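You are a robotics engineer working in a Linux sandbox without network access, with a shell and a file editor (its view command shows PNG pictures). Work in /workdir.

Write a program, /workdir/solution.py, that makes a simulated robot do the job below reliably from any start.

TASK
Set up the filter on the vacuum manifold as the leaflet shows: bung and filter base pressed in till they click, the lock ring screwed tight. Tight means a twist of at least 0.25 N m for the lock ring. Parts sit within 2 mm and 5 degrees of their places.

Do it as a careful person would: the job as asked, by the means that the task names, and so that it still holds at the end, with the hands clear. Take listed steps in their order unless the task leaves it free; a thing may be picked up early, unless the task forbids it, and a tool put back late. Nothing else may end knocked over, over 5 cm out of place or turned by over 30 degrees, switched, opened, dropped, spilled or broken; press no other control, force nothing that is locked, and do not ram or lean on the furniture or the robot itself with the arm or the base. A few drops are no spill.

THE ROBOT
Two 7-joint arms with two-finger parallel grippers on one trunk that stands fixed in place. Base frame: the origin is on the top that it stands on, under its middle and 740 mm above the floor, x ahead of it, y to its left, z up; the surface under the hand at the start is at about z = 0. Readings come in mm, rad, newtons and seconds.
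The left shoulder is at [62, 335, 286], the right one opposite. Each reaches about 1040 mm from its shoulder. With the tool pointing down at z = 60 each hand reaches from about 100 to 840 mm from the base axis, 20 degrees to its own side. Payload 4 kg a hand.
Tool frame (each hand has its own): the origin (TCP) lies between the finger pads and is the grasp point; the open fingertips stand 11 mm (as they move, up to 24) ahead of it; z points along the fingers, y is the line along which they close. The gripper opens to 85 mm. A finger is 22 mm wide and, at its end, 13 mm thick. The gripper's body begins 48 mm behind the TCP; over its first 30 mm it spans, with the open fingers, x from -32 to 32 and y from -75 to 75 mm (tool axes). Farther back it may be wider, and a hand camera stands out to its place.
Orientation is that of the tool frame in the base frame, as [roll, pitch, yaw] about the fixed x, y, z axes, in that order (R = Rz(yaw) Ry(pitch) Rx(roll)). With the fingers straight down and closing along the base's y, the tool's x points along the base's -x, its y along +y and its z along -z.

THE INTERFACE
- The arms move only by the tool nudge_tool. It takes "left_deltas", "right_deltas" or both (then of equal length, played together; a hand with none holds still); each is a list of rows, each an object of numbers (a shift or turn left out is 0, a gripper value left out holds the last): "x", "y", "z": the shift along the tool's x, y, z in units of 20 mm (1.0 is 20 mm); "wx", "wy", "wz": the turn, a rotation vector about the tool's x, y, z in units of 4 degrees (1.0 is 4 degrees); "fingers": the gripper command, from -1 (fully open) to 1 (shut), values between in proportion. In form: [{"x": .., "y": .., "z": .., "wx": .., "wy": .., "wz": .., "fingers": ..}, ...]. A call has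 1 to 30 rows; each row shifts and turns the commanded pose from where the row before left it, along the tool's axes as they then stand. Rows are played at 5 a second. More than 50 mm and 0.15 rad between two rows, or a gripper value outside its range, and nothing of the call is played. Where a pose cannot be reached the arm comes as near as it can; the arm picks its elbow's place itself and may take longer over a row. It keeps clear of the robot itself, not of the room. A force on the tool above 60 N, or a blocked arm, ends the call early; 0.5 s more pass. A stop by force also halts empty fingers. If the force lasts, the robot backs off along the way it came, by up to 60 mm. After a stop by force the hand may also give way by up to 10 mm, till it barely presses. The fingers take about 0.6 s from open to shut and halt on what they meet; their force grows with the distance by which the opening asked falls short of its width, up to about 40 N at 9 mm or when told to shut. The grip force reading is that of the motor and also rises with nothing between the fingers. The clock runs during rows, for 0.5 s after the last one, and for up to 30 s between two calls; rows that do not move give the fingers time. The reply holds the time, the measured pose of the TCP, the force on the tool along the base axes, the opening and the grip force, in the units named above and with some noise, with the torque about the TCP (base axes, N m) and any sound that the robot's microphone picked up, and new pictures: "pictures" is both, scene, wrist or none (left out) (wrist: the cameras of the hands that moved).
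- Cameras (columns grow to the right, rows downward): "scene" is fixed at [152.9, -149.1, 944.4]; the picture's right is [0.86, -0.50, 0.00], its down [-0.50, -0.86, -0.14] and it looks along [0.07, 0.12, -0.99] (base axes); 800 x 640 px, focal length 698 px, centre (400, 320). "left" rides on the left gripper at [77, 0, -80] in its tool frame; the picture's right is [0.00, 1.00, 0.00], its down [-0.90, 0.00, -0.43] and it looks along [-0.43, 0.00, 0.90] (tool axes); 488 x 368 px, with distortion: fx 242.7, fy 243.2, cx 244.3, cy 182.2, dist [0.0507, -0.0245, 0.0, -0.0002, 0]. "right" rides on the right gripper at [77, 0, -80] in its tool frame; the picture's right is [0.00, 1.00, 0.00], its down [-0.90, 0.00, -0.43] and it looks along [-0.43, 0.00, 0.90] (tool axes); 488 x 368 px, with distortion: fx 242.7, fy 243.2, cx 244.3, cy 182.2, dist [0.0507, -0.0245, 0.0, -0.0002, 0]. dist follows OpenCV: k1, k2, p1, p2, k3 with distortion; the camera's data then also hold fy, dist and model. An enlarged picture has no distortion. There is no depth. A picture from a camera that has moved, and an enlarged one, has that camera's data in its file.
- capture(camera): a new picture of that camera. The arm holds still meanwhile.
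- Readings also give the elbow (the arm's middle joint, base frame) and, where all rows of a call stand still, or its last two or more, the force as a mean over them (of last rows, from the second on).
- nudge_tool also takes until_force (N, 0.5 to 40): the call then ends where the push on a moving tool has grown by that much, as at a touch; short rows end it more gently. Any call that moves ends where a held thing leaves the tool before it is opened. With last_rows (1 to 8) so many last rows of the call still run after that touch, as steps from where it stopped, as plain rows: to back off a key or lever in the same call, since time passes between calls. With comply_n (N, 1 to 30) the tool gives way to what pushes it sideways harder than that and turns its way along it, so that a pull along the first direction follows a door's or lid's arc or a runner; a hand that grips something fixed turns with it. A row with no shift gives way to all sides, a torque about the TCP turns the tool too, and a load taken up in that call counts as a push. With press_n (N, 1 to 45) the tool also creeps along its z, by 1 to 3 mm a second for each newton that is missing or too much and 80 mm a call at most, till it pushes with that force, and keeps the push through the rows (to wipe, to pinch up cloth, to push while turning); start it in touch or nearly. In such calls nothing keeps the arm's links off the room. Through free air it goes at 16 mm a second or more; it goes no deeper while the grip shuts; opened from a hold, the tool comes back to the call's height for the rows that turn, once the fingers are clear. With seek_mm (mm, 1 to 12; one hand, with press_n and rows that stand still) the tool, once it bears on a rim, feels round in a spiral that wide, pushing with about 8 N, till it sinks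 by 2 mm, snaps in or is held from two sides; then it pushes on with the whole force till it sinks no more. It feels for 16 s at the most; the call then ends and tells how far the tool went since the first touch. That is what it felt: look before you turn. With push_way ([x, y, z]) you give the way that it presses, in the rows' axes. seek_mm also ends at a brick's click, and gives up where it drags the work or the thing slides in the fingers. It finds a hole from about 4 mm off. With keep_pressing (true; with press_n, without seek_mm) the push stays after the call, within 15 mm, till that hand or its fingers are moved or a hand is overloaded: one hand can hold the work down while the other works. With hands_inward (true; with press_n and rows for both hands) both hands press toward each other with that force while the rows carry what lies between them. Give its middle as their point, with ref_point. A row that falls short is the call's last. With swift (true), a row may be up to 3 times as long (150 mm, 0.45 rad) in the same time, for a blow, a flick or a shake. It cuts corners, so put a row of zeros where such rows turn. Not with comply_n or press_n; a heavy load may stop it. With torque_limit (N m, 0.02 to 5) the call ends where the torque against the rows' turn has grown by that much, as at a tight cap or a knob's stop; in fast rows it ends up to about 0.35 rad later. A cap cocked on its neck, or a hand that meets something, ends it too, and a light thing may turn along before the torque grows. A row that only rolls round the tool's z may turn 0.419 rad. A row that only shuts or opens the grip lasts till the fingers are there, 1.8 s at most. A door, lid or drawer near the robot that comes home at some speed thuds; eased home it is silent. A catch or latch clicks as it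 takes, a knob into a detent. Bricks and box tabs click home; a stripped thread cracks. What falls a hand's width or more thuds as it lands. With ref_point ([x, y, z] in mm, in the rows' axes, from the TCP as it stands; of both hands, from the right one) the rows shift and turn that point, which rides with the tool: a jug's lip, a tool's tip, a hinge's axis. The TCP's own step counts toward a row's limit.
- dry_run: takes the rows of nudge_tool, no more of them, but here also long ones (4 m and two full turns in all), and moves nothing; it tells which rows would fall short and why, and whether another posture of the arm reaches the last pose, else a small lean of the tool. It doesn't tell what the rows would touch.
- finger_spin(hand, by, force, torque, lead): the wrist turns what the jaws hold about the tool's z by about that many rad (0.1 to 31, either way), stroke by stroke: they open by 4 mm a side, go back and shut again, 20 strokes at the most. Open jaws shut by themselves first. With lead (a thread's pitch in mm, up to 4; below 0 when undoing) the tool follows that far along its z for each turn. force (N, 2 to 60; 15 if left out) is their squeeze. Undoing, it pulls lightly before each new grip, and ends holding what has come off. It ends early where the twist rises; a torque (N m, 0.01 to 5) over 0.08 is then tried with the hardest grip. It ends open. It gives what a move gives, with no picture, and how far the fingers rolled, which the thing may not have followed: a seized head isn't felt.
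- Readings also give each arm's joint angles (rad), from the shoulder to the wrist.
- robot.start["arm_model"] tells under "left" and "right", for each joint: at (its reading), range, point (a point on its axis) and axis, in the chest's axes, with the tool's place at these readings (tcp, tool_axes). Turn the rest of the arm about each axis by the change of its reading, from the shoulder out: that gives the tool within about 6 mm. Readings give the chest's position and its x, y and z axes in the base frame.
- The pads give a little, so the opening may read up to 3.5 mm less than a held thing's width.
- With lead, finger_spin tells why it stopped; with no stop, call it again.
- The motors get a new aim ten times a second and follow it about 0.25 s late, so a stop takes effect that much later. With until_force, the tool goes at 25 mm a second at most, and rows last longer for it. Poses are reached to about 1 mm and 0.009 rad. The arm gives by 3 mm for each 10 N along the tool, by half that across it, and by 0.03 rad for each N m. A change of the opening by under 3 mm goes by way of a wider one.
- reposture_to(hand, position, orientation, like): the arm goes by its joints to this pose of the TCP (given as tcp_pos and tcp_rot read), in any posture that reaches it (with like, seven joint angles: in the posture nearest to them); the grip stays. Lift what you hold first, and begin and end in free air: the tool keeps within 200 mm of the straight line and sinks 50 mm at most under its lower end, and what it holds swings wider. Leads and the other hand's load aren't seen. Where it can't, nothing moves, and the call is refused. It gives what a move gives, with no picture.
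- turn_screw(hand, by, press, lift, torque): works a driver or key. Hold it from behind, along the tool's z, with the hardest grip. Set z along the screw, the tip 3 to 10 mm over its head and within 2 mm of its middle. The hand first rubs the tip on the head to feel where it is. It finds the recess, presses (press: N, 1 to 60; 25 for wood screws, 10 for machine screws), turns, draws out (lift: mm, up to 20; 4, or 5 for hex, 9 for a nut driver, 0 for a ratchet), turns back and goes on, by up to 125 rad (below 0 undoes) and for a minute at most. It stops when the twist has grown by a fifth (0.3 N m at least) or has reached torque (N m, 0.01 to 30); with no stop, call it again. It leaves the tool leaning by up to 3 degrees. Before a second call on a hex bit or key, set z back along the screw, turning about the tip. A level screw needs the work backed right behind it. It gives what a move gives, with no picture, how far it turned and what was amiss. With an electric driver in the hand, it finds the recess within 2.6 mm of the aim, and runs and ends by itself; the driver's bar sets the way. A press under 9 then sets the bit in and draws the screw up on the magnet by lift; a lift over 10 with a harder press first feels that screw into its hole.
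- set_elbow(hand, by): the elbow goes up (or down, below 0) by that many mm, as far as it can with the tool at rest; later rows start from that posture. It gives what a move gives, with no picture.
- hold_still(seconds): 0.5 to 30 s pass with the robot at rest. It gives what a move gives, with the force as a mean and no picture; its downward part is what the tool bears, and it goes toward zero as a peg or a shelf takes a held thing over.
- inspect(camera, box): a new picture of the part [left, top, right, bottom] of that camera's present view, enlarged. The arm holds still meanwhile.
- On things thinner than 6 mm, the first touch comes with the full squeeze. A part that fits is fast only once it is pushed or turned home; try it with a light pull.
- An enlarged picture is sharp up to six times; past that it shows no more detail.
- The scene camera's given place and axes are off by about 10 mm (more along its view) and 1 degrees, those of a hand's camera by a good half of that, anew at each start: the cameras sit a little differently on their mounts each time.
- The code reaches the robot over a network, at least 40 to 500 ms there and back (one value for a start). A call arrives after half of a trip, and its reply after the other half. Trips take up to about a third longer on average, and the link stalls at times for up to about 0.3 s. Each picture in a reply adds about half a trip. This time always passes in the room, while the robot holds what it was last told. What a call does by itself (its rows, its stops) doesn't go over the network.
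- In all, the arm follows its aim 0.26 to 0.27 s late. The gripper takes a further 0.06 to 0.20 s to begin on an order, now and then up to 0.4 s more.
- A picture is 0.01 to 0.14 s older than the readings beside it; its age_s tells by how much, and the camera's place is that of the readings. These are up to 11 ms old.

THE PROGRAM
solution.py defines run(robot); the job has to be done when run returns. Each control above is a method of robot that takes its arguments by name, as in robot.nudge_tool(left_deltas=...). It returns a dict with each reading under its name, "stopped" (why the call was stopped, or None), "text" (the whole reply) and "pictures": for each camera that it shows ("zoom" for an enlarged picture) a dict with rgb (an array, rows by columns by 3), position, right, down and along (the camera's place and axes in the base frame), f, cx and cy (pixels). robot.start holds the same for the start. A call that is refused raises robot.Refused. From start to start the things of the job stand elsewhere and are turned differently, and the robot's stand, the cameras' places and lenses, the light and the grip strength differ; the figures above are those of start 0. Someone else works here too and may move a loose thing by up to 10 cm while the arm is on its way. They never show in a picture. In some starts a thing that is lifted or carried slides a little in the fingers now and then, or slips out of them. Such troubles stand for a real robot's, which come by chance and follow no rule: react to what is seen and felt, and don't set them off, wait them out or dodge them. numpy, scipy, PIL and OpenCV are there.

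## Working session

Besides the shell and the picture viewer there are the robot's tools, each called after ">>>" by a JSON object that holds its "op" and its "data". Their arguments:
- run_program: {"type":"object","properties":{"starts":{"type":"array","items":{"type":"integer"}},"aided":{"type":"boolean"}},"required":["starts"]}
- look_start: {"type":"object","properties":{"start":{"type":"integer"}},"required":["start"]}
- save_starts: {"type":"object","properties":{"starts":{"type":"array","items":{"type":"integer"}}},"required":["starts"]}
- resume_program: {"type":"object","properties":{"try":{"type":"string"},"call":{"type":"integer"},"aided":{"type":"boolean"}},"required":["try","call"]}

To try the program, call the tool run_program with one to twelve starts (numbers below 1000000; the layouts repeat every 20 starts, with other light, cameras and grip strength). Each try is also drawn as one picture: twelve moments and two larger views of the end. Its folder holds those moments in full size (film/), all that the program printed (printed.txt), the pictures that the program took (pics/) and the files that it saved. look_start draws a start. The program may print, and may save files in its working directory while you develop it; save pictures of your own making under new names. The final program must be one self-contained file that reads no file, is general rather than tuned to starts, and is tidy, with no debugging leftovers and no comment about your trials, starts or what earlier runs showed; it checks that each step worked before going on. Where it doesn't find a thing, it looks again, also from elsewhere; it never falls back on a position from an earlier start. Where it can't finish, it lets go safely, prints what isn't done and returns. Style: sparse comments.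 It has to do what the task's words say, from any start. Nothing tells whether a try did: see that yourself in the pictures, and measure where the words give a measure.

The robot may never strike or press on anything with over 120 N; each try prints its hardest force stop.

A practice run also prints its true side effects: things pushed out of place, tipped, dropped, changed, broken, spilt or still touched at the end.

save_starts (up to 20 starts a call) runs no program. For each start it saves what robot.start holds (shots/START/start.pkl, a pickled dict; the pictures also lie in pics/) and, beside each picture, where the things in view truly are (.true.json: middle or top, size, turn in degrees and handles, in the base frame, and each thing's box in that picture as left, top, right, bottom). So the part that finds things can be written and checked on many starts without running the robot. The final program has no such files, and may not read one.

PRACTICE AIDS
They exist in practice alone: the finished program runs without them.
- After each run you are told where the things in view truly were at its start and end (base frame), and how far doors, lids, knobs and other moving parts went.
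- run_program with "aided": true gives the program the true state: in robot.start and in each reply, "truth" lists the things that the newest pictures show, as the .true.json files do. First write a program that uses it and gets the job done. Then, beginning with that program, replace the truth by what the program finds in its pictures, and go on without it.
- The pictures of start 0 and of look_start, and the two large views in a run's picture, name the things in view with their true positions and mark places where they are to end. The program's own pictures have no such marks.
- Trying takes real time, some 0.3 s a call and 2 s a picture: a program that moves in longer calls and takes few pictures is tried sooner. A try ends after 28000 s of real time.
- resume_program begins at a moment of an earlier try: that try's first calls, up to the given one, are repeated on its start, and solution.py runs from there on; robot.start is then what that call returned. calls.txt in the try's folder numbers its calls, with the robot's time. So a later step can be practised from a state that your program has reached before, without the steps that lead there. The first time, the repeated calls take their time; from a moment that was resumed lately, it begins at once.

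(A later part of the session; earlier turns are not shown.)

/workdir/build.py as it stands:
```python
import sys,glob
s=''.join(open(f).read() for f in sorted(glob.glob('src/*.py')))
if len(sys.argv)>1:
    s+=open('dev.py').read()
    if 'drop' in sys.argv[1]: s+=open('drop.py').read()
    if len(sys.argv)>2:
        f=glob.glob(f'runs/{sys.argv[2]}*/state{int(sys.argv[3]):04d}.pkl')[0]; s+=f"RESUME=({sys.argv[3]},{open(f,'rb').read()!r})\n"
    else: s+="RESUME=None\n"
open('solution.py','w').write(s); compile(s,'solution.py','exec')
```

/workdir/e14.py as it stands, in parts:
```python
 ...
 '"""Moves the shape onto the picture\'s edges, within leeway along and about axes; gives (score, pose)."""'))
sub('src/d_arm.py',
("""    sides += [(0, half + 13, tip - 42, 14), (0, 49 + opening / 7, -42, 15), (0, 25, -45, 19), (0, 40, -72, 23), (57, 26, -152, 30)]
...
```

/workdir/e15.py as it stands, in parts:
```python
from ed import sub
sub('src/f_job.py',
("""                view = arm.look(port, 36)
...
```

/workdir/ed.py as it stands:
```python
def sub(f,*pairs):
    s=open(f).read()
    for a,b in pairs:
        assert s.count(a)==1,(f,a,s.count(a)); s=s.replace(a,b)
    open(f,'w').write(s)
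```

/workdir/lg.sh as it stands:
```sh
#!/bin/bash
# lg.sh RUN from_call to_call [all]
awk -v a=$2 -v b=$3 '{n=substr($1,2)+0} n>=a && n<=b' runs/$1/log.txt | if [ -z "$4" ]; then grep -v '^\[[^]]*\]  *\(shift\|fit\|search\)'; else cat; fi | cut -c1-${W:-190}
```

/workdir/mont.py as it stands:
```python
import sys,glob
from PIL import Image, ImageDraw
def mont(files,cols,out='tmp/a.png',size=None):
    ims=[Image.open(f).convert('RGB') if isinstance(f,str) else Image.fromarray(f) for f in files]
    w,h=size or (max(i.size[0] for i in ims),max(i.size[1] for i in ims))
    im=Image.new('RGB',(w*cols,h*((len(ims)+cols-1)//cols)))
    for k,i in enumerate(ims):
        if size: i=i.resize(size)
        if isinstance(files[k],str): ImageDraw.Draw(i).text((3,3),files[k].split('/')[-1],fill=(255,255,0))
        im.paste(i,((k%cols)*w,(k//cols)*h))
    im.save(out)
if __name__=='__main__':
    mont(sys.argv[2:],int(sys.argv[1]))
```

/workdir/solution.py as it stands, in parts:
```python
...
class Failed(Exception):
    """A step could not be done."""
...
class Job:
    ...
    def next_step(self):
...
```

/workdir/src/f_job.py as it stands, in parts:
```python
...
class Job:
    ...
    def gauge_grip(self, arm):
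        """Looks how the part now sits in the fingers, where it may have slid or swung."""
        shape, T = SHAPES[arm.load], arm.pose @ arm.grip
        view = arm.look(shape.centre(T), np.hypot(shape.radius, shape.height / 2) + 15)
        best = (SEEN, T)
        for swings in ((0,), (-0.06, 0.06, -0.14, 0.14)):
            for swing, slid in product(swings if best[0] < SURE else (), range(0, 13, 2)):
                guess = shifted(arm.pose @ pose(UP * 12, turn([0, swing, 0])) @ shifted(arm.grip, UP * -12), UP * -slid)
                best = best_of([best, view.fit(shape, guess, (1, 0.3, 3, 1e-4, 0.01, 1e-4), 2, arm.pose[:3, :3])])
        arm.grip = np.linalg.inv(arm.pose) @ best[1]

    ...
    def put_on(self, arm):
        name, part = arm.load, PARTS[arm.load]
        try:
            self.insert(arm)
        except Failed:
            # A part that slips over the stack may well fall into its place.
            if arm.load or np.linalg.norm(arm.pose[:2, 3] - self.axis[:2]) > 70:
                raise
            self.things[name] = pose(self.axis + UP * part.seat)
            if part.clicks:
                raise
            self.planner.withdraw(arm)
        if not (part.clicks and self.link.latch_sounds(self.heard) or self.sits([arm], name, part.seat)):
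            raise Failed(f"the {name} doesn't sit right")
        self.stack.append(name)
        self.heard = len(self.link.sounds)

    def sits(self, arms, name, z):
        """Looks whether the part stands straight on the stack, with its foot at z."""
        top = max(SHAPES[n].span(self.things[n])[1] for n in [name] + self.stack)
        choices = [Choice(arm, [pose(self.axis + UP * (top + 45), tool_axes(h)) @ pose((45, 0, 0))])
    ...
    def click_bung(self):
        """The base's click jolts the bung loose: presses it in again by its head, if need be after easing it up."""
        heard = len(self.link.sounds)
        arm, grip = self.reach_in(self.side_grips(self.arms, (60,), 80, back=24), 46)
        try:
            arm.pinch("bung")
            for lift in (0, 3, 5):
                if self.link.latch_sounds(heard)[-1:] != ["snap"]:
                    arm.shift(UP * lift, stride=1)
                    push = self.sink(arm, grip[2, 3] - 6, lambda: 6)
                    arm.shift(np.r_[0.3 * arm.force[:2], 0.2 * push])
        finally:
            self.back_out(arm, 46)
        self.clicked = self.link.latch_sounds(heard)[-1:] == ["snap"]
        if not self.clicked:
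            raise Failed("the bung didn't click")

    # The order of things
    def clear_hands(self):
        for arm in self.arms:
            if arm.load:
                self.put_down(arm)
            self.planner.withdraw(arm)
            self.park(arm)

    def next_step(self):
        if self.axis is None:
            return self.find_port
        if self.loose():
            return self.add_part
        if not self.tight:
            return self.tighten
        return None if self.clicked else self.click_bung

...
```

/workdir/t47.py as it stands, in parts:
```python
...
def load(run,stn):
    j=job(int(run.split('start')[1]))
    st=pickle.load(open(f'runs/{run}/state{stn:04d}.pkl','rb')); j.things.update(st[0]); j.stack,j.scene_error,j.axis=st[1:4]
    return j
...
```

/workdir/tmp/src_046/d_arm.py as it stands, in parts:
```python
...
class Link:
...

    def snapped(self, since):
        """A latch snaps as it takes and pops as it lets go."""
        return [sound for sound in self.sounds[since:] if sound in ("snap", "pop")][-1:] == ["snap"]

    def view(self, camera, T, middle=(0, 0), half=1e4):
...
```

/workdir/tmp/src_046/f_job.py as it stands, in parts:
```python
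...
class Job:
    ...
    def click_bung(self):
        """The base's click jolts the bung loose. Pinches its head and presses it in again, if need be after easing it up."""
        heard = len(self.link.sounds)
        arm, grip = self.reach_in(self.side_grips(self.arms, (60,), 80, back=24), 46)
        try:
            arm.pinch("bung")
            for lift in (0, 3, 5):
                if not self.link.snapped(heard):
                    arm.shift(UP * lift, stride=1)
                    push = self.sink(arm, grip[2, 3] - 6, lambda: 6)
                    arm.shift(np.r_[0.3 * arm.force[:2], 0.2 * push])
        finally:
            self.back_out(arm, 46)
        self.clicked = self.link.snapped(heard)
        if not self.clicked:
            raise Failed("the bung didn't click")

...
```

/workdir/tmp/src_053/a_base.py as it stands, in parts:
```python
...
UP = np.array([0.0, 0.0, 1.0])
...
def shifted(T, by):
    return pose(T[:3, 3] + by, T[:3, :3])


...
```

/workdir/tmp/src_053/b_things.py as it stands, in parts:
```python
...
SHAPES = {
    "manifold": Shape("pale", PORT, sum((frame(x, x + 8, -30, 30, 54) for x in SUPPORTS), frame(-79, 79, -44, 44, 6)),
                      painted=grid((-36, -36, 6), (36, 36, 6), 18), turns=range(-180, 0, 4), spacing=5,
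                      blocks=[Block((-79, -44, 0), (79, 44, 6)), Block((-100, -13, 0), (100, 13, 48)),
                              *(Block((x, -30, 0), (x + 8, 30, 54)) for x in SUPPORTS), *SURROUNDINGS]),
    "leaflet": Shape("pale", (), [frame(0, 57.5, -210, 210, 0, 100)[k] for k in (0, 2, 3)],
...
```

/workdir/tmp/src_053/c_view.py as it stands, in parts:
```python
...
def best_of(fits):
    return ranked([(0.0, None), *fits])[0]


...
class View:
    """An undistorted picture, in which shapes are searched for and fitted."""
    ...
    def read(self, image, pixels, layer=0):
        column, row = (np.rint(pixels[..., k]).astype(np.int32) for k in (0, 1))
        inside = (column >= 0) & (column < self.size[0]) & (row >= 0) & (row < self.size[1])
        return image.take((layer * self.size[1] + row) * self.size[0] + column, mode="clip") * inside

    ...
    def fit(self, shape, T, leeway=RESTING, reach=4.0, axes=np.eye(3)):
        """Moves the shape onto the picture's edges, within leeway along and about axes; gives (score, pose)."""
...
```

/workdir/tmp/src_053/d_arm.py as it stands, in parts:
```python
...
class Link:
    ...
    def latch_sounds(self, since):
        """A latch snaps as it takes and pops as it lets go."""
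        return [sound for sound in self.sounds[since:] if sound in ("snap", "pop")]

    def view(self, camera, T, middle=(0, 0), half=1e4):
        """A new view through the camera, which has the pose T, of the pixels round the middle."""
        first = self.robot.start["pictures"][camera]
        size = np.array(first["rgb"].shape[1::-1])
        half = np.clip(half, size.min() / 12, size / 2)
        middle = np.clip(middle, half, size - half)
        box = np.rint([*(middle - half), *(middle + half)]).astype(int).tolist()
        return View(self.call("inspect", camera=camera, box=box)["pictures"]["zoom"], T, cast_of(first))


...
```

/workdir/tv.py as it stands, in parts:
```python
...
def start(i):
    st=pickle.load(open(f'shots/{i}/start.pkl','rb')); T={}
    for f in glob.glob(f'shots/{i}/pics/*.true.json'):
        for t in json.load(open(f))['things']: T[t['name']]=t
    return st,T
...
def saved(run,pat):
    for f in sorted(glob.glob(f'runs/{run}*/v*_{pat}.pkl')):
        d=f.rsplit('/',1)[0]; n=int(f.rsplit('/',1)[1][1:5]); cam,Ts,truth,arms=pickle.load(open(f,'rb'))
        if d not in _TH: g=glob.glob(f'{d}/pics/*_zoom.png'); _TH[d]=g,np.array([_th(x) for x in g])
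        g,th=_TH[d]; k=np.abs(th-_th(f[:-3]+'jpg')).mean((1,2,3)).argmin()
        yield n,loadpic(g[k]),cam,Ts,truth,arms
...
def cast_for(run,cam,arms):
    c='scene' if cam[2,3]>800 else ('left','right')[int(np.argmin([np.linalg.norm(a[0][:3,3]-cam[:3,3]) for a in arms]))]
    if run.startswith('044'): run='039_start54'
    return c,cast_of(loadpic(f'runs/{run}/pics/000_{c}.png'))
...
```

```bash
cd /workdir && cat > t55.py <<'EOF'
from tv import *
import re,os
for run in sys.argv[1:]:
  run=os.path.basename(run)
  g={int(m[1]):m[2] for m in re.finditer(r'\[(\d+) [^]]*\]   gauge (\w+)',open(f'runs/{run}/log.txt').read())}
  out=[]
  for name in sorted(set(g.values())):
    for n,pic,cam,Ts,truth,arms in saved(run,name):
      if g.get(n)!=name: continue
      P,G=min(arms,key=lambda a:np.linalg.norm(a[0][:3,3]-cam[:3,3]))
      c,cast=cast_for(run,cam,arms); v=View(pic,cam,cast); shape=SHAPES[name]
      fits={s:v.fit(shape,shifted(P@G,UP*-s),(1,0.3,3,1e-4,0.01,1e-4),2,P[:3,:3]) for s in range(-8,13,2)}
      a=best_of([f for s,f in fits.items() if s>=0]); b=best_of(fits.values())
      d=np.linalg.norm((a[1]-b[1])[:3,3])
      out.append(f"{name}{n} {a[0]:.2f}"+(f"/{b[0]:.2f} d{d:.1f}" if d>0.3 else ''))
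  print(run,' | '.join(out),flush=True)
EOF
export OMP_NUM_THREADS=1; python3 t55.py runs/053_* > tmp/g1.txt 2>&1 & python3 t55.py runs/052_* > tmp/g2.txt 2>&1; wait; cat tmp/g1.txt tmp/g2.txt
```

```text
053_start200 base80 0.65 | bung46 0.71 | disc114 0.70/0.71 d0.4 | funnel144 0.58 | ring176 0.66
053_start202 base83 0.67 | bung46 0.70 | disc127 0.71 | funnel160 0.71 | ring191 0.67
053_start203 base86 0.64 | bung46 0.64 | disc121 0.74 | funnel153 0.69 | ring187 0.67
053_start204 base92 0.68 | bung50 0.68 | disc127 0.76 | funnel160 0.56 | ring192 0.63
Traceback (most recent call last):
  File "/workdir/t55.py", line 14, in <module>
    d=np.linalg.norm((a[1]-b[1])[:3,3])
                      ~~~~^~~~~
TypeError: unsupported operand type(s) for -: 'NoneType' and 'NoneType'
052_start161 base82 0.63 | bung46 0.74 | disc119 0.73 | funnel149 0.72 | ring184 0.68
Traceback (most recent call last):
  File "/workdir/t55.py", line 14, in <module>
    d=np.linalg.norm((a[1]-b[1])[:3,3])
                      ~~~~^~~~~
TypeError: unsupported operand type(s) for -: 'NoneType' and 'NoneType'
```

```bash
cd /workdir && sed -i 's/      d=np.linalg.norm((a\[1\]-b\[1\])\[:3,3\])/      d=np.linalg.norm((a[1]-b[1])[:3,3]) if a[1] is not None else 99/' t55.py && export OMP_NUM_THREADS=1; python3 t55.py runs/053_* runs/050_* > tmp/g1.txt 2>&1 & python3 t55.py runs/052_* > tmp/g2.txt 2>&1; wait; cat tmp/g1.txt tmp/g2.txt
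```

```text
053_start200 base80 0.65 | bung46 0.71 | disc114 0.70/0.71 d0.4 | funnel144 0.58 | ring176 0.66
053_start202 base83 0.67 | bung46 0.70 | disc127 0.71 | funnel160 0.71 | ring191 0.67
053_start203 base86 0.64 | bung46 0.64 | disc121 0.74 | funnel153 0.69 | ring187 0.67
053_start204 base92 0.68 | bung50 0.68 | disc127 0.76 | funnel160 0.56 | ring192 0.63
053_start205 base124 0.49/0.50 d1.5 | base146 0.00/0.00 d99.0 | bung60 0.22/0.70 d3.1 | bung76 0.19/0.70 d3.0 | disc183 0.76 | funnel230 0.68 | funnel286 0.64 | funnel332 0.69 | ring364 0.58
053_start207 base90 0.65 | bung48 0.66 | disc131 0.74 | funnel163 0.75 | ring197 0.64
053_start209 base90 0.66 | bung48 0.72 | disc125 0.74 | funnel167 0.73 | ring200 0.66
053_start210 base82 0.70 | bung46 0.70 | disc117 0.75 | funnel150 0.70 | funnel161 0.71 | ring195 0.64
053_start211 base94 0.79 | bung48 0.65 | disc129 0.74 | funnel162 0.72 | ring195 0.69
053_start213 base100 0.59 | base123 0.75 | bung46 0.67 | disc178 0.70/0.71 d0.4 | funnel211 0.74 | ring244 0.68 | ring256 0.69
053_start215 base82 0.64 | bung46 0.70 | disc117 0.71 | funnel147 0.77 | ring179 0.63
053_start217 base83 0.64 | bung48 0.71 | disc117 0.76 | funnel148 0.72 | ring181 0.69
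050_start140 base85 0.69 | bung48 0.73 | disc118 0.75 | funnel150 0.74 | ring183 0.67
050_start142 base88 0.67 | bung52 0.70 | disc126 0.69 | funnel160 0.71 | ring192 0.62
050_start143 base92 0.75/0.76 d0.4 | bung46 0.62 | disc127 0.68 | funnel159 0.77 | ring191 0.64
050_start144 base84 0.72 | bung48 0.63 | disc122 0.68 | funnel155 0.61 | ring188 0.63
050_start145 base76 0.48 | base98 0.77 | base107 0.78 | bung46 0.70
050_start147 base86 0.63 | bung46 0.59 | disc122 0.70 | funnel155 0.65 | ring188 0.64
050_start149 base85 0.68 | bung48 0.73 | disc135 0.70 | funnel179 0.72 | ring230 0.65
050_start150 base82 0.66 | bung48 0.70 | disc119 0.79 | funnel148 0.76 | ring180 0.69
050_start151 base84 0.65 | bung48 0.73 | disc120 0.72/0.73 d0.3 | funnel152 0.71 | ring185 0.62
050_start153 
050_start155 base81 0.69 | bung46 0.70 | disc116 0.76 | funnel150 0.72 | ring183 0.65
050_start157 base86 0.63 | bung46 0.62 | disc136 0.74 | funnel179 0.73 | ring215 0.66
052_start161 base82 0.63 | bung46 0.74 | disc119 0.73 | funnel149 0.72 | ring184 0.68
052_start165 base79 0.44 | base102 0.00/0.00 d99.0 | bung48 0.71 | disc138 0.74/0.75 d0.4 | funnel168 0.69 | ring210 0.63
052_start166 base79 0.70 | bung48 0.71 | disc114 0.74 | funnel146 0.69 | ring177 0.67
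052_start168 base104 0.74 | bung46 0.65/0.66 d0.3 | disc136 0.71 | funnel186 0.72 | ring219 0.65
052_start172 base96 0.45 | base129 0.83 | bung46 0.73 | disc168 0.73 | funnel202 0.71 | ring261 0.55 | ring286 0.67
052_start173 base114 0.50 | bung76 0.69 | disc169 0.53/0.54 d0.5 | funnel203 0.63 | ring235 0.57
052_start174 base80 0.76 | bung46 0.69 | disc114 0.78 | funnel147 0.75 | ring179 0.65
052_start176 base83 0.67 | bung46 0.66 | disc116 0.73 | funnel147 0.74 | ring178 0.70
052_start178 base83 0.68 | bung47 0.65/0.68 d0.4 | disc118 0.74 | funnel150 0.72 | ring182 0.65
052_start179 base91 0.67 | bung50 0.66/0.66 d0.4 | disc125 0.73 | funnel161 0.75 | ring196 0.69 | ring215 0.68
052_start185 base77 0.50/0.52 d0.5 | base101 0.35 | bung48 0.69/0.69 d0.4 | disc137 0.74 | funnel168 0.72 | ring198 0.62
052_start193 base83 0.76 | bung46 0.68 | disc117 0.77 | funnel148 0.74 | ring182 0.64
```

```bash
cd /workdir && python3 - <<'EOF'
from ed import sub
sub('src/d_arm.py',('''    def view(self, camera, T, middle''','''    def snapped(self, since):
        return self.latch_sounds(since)[-1:] == ["snap"]

    def view(self, camera, T, middle'''))
sub('src/f_job.py',('range(0, 13, 2)):\n                guess = shifted(arm.pose','range(-8, 13, 2)):\n                guess = shifted(arm.pose'),
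('''        self.stack.append(name)
        self.heard = len(self.link.sounds)
''','''        self.stack.append(name)
        if name == "bung" and not self.link.snapped(self.heard):
            self.clear_hands()
            self.click_bung()
        self.heard = len(self.link.sounds)
'''),
('''        """The base's click jolts the bung loose: presses it in again by its head, if need be after easing it up."""''',
 '''        """Presses the bung in by its head, from the side, if need be after easing it up."""'''),
('''                if self.link.latch_sounds(heard)[-1:] != ["snap"]:''','''                if not self.link.snapped(heard):'''),
('''        self.clicked = self.link.latch_sounds(heard)[-1:] == ["snap"]
        if not self.clicked:
            raise Failed("the bung didn't click")
''','''        if not self.link.snapped(heard):
            raise Failed("the bung didn't click")

    def secure(self):
        """The base's click jolts the bung loose, so it is pressed in once more at the end."""
        self.click_bung()
        self.clicked = True
'''),
('return None if self.clicked else self.click_bung','return None if self.clicked else self.secure'))
EOF
diff tmp/src_053/f_job.py src/f_job.py; python3 build.py dev 053_start205 32 && tail -c 200 solution.py | head -c 100
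```

```text
339c339
<             for swing, slid in product(swings if best[0] < SURE else (), range(0, 13, 2)):
---
>             for swing, slid in product(swings if best[0] < SURE else (), range(-8, 13, 2)):
441a442,444
>         if name == "bung" and not self.link.snapped(self.heard):
>             self.clear_hands()
>             self.click_bung()
561c564
<         """The base's click jolts the bung loose: presses it in again by its head, if need be after easing it up."""
---
>         """Presses the bung in by its head, from the side, if need be after easing it up."""
567c570
<                 if self.link.latch_sounds(heard)[-1:] != ["snap"]:
---
>                 if not self.link.snapped(heard):
573,574c576
<         self.clicked = self.link.latch_sounds(heard)[-1:] == ["snap"]
<         if not self.clicked:
---
>         if not self.link.snapped(heard):
576a579,583
>     def secure(self):
>         """The base's click jolts the bung loose, so it is pressed in once more at the end."""
>         self.click_bung()
>         self.clicked = True
> 
593c600
<         return None if self.clicked else self.click_bung
---
>         return None if self.clicked else self.secure
\xeb\x86\xac\x8b\xff\xef?#\xe7\xf2\x8c\x05F\x1c@\x00\x00\x00\x00\x00\x00\x00\x00\x00\x00\x00\x00\x00
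```

>>> {"op": "resume_program", "data": {"try": "053_start205", "call": 32}}

```text
start 205: the program ran to its end; ended at 1568 s after 541 calls; force stops 0; side effects: none; picture: runs/054_start205/film.png
truly, at the start (base frame, mm): sintered filter disc middle [171.0, -26.0, 42.0], turned -106.0 degrees; filter funnel middle [152.0, 163.0, 43.0], turned 57.0 degrees; rubber bung middle [425.0, 283.0, 15.0], turned 164.0 degrees; filter base middle [302.0, -65.0, 36.0], turned -156.0 degrees; lock ring middle [286.0, 227.0, 11.0], turned 170.0 degrees; filter leaflet middle [462.0, -98.0, 133.0], turned -140.0 degrees; test vial middle [555.0, 421.0, 31.0], turned -135.0 degrees; black vial cap middle [513.0, 463.0, 7.0], turned -135.0 degrees; test vial middle [506.0, 371.0, 31.0], turned -135.0 degrees; test vial middle [605.0, 470.0, 31.0], turned -135.0 degrees; black vial cap middle [463.0, 414.0, 7.0], turned -135.0 degrees; black vial cap middle [562.0, 513.0, 7.0], turned -135.0 degrees; filter parts stand middle [204.0, -36.0, 19.0], turned -106.0 degrees; clear case cover middle [627.0, 313.0, 52.0], turned -135.0 degrees; test kit case middle [771.0, 559.0, 16.0], turned -135.0 degrees
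truly, at the end (base frame, mm): sintered filter disc middle [297.0, 84.0, 126.0], turned -92.0 degrees; filter funnel middle [297.0, 85.0, 169.0], turned 162.0 degrees; rubber bung middle [297.0, 85.0, 63.0], turned 148.0 degrees; filter base middle [297.0, 85.0, 90.0], turned 178.0 degrees; lock ring middle [297.0, 85.0, 126.0], turned 144.0 degrees; filter leaflet middle [462.0, -98.0, 133.0], turned -140.0 degrees; black vial cap middle [513.0, 463.0, 7.0], turned -135.0 degrees; black vial cap middle [463.0, 414.0, 7.0], turned -135.0 degrees; test vial middle [555.0, 421.0, 31.0], turned -135.0 degrees; test vial middle [506.0, 371.0, 31.0], turned -135.0 degrees; black vial cap middle [562.0, 513.0, 7.0], turned -135.0 degrees; test vial middle [605.0, 470.0, 31.0], turned -135.0 degrees
Trouble: the funnel slipped out of the fingers.
Trouble: the funnel slipped out of the fingers.
The filter is set up.
sounds ['snap', 'snap', 'pop', 'snap'] calls 570 pics 50 cpu 656 time 1568.3
```

```bash
cd /workdir && W=170 ./lg.sh 054_start205 32 150 | grep -v "stopped in row" | head -70; grep -c leant runs/054_start205/log.txt; grep -n "heard" runs/054_start205/log.txt | cut -c1-80
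```

```text
[33 117s cpu7]   noticed ['manifold']
[33 117s cpu7] === step; stack [] []
[33 117s cpu8]   plan right [ 350. -240.  410.] h60 t0 way [410] from q [ 0.71  0.63 -0.5   1.29  0.29  1.3   1.25] 0.6s
[35 129s cpu33]   noticed ['stand', 'base', 'disc', 'funnel', 'ring']
[35 129s cpu42]   noticed []
[35 129s cpu42] take bung
[35 129s cpu43]   plan left [250.   0. 290.] h-60 t0 way [411, 290] from q [-0.13  0.21  0.58  1.31 -0.12  1.64  0.69] 0.8s
[37 165s cpu44]   noticed ['stand', 'base', 'disc', 'funnel']
[37 165s cpu45]   plan left [140.   0. 290.] h-90 t0 way [290, 290] from q [ 0.81  0.22 -0.3   1.69  0.07  1.25 -0.08] 0.7s
[39 169s cpu45]   noticed ['stand', 'base', 'disc', 'funnel']
[39 169s cpu46]   plan left [470.   0. 290.] h-60 t0 way [291, 290] from q [ 0.92  0.12 -0.47  1.79  0.06  1.24  0.17] 0.8s
[41 174s cpu47]   noticed ['base']
[41 174s cpu47]   plan left [250. 220. 290.] h-30 t0 way [290, 290] from q [ 0.58  0.55 -0.19  1.18  0.09  1.42  0.3 ] 0.8s
[43 179s cpu50]   noticed ['funnel', 'ring']
[43 179s cpu51]   plan left [400. 540. 410.] h0 t0 way [410] from q [ 0.39 -0.19 -0.09  2.07 -0.02  1.26  0.05] 0.7s
[44 187s cpu51]   plan right [ 250. -220.  290.] h60 t0 way [290] from q [ 0.16 -0.01 -0.13  1.53  0.    1.62  0.76] 0.6s
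[46 190s cpu54]   noticed []
[46 190s cpu54]   plan right [ 350. -240.  410.] h60 t0 way [410] from q [ 0.22 -0.19 -0.23  2.08 -0.05  1.25  0.61] 0.4s
[47 195s cpu55]   plan left [470. 220. 290.] h-30 t0 way [290] from q [-0.09  0.21  0.61  1.33 -0.12  1.64  0.68] 0.7s
[49 199s cpu56]   noticed ['bung', 'ring']
[49 199s cpu58]   plan left [425. 283.  78.] h-135 t-0 way [290, 78] from q [ 0.43  0.29  0.22  1.58 -0.06  1.28  0.32] 1.7s
[56 216s cpu58]   fingers left 0 -> 33.9 44.8 at [425.4 282.4  42.9] F [0.25 0.03 0.43] 0.0s
[58 219s cpu58] put_on left
[58 219s cpu60]   plan left [297.  85. 154.] h-135 t0 way [154, 154] from q [ 0.06  0.45 -0.09  2.07  0.06  0.61  2.17] 1.3s
[61 225s cpu61]   gauge bung foot [ 0.01  0.   42.89] -> [-0.32  0.16 42.95] turned 0.2
[73 247s cpu61]    ! ['heard: snap']
[77 253s cpu61]   sink push 8.6 at [297.3  85.   90.7] over 4.2 F [-0.25  0.6   8.1 ] foot-axis [ 0.33  0.39 47.75] 0.1s
[77 253s cpu61] let_go left
[79 255s cpu61]   fingers left 46 -> 46.0 0.1 at [297.2  86.3  90.5] F [-0.21 -0.66  0.07] 0.0s
[80 257s cpu61] === step; stack ['bung'] ['snap']
[80 257s cpu62]   plan left [400. 540. 410.] h-60 t0 way [410] from q [ 0.64  0.34 -0.2   2.1   0.09  0.71  1.46] 0.9s
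[82 263s cpu67]   noticed ['stand', 'base', 'disc', 'funnel', 'ring']
[82 263s cpu67] take base
[82 263s cpu68]   plan right [295. -64. 120.] h150 t-30 way [120] from q [ 0.16 -0.02 -0.13  1.56 -0.01  1.6   0.76] 1.5s
[82 263s cpu69]   plan right [302. -68. 250.] h150 t0 way [250] from q [ 0.16 -0.02 -0.13  1.56 -0.01  1.6   0.76] 0.8s
[84 274s cpu74]   noticed ['stand', 'base']
[84 274s cpu75]   plan right [295. -62. 120.] h150 t-30 way [251, 120] from q [ 0.45  0.21 -0.45  1.84  0.1   1.12  1.69] 0.7s
[91 294s cpu75]   fingers right 0 -> 46.9 44.3 at [294.2 -60.8  39.8] F [-0.21 -0.18  0.02] 0.0s
[93 297s cpu75] put_down right
[94 297s cpu79]   gauge base foot [-23.35   0.   -23.63] -> [-23.76   0.07 -23.56] turned 0.1
[94 297s cpu160]   plan right [438.  97. 122.] h60 t59 way [122, 122] from q [ 1.06  0.59 -0.32  2.11  0.93  0.9   0.52] 2.0s
[98 341s cpu160]   sink push 2.0 at [440.5  97.6  32.3] over 6.3 F [-0.2  -0.29  0.96] foot-axis [127.34 -15.26  23.8 ] 0.0s
[98 341s cpu160] let_go right
[100 344s cpu160]   fingers right 59 -> 59.7 0.1 at [439.9  97.3  31.7] F [-0.03  0.11  0.27] 0.0s
[101 346s cpu160] === step; stack ['bung'] ['snap']
[101 346s cpu160]   plan right [ 350. -240.  410.] h0 t0 way [410] from q [ 0.48  0.88 -0.25  2.29  0.27 -0.99  0.22] 0.7s
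[103 351s cpu166]   noticed ['stand', 'base', 'disc', 'funnel', 'ring']
[103 351s cpu166] take base
[103 351s cpu166]   plan left [456. 126.  95.] h-121 t45 way [95] from q [-0.24  0.21  0.43  1.3  -0.09  1.65  1.7 ] 0.5s
[103 351s cpu167]   plan left [441. 100. 250.] h-120 t0 way [250] from q [-0.24  0.21  0.43  1.3  -0.09  1.65  1.7 ] 1.4s
[105 363s cpu170]   noticed ['base', 'ring']
[105 363s cpu171]   plan left [455. 128.  95.] h-120 t45 way [250, 95] from q [ 0.47  0.38 -0.09  1.57  0.04  1.19  1.52] 0.4s
[112 380s cpu171]   fingers left 0 -> 46.2 43.9 at [454.6 128.1  34.7] F [-0.03  0.21  0.05] 0.0s
[114 383s cpu171] put_on left
[114 383s cpu172]   plan left [291.  75. 189.] h-121 t-45 way [189, 189] from q [-0.14  0.88 -0.27  1.64 -0.56  1.09  2.41] 1.3s
[117 390s cpu175]   gauge base foot [38.76 -0.   54.14] -> [38.76  0.   54.14] turned 0.0
[136 426s cpu176]   sink push 9.0 at [291.3  74.7 119.9] over 4.7 F [-0.65  0.83  8.39] foot-axis [-0.   -0.81 54.22] 0.1s
[136 426s cpu176] let_go left
[138 429s cpu176]   fingers left 59 -> 59.7 0.0 at [291.4  75.3 120. ] F [-0.07  0.48  0.4 ] 0.0s
[139 431s cpu176] === step; stack ['bung', 'base'] ['snap', 'snap', 'pop']
[139 431s cpu176]   plan left [400. 540. 410.] h0 t0 way [410] from q [1.34 0.64 0.05 1.78 0.52 1.35 0.54] 0.6s
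[141 436s cpu178]   noticed ['stand', 'disc', 'funnel', 'ring']
[141 436s cpu178] take disc
[141 436s cpu180]   plan left [170. -30.  94.] h-15 t0 way [94] from q [ 0.13  0.26  0.95  1.32 -0.21  1.67  0.78] 1.7s
[141 436s cpu181]   plan left [170. -30. 250.] h-15 t0 way [250] from q [ 0.13  0.26  0.95  1.32 -0.21  1.67  0.78] 1.0s
[143 447s cpu182]   noticed ['stand', 'disc']
[143 447s cpu183]   plan left [171. -26.  94.] h-15 t0 way [94] from q [ 1.1   0.24 -0.2   1.8   0.05  1.12 -1.06] 1.4s
[150 460s cpu184]   fingers left 0 -> 31.7 45.0 at [171.3 -26.1  62.2] F [0.05 0.16 0.09] 0.0s
0
77:[73 247s cpu61]    ! ['heard: snap']
191:[130 417s cpu176]    ! ['heard: snap, pop', "stopped in row 4 (left hand): t
810:[567 1559s cpu655]    ! ['heard: snap']
```

View /workdir/runs/054_start205/film.png

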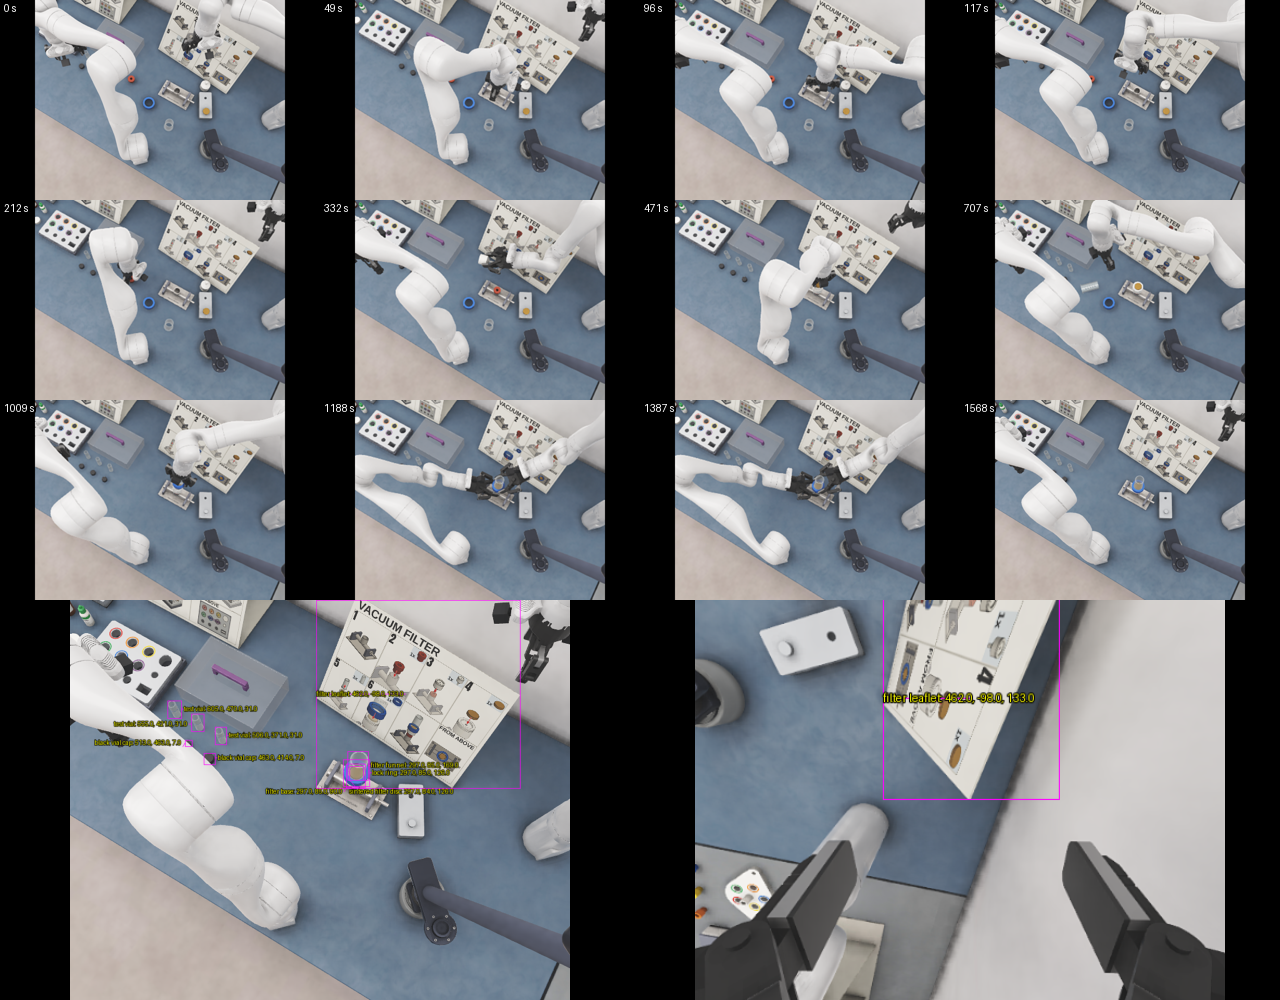

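```bash
cd /workdir && python3 build.py && grep -nE "LOG\(|DEV\b|RESUME|pickle|open\(|truth|imwrite" solution.py; OMP_NUM_THREADS=1 timeout 25 python3 -c "
import pickle, solution
class R:
    class Refused(Exception): pass
r=R(); r.start=pickle.load(open('shots/0/start.pkl','rb'))
j=solution.Job(r); print('ok', callable(solution.run), j.next_step().__name__)
n=len(open('solution.py').read()); print('same code as the resumed try:', open('runs/054_start205/solution.py').read()[:n]==open('solution.py').read())
"; wc -l solution.py; tail -3 solution.py
```

```text
ok True find_port
same code as the resumed try: True
1438 solution.py

def run(robot):
    Job(robot).do()
```

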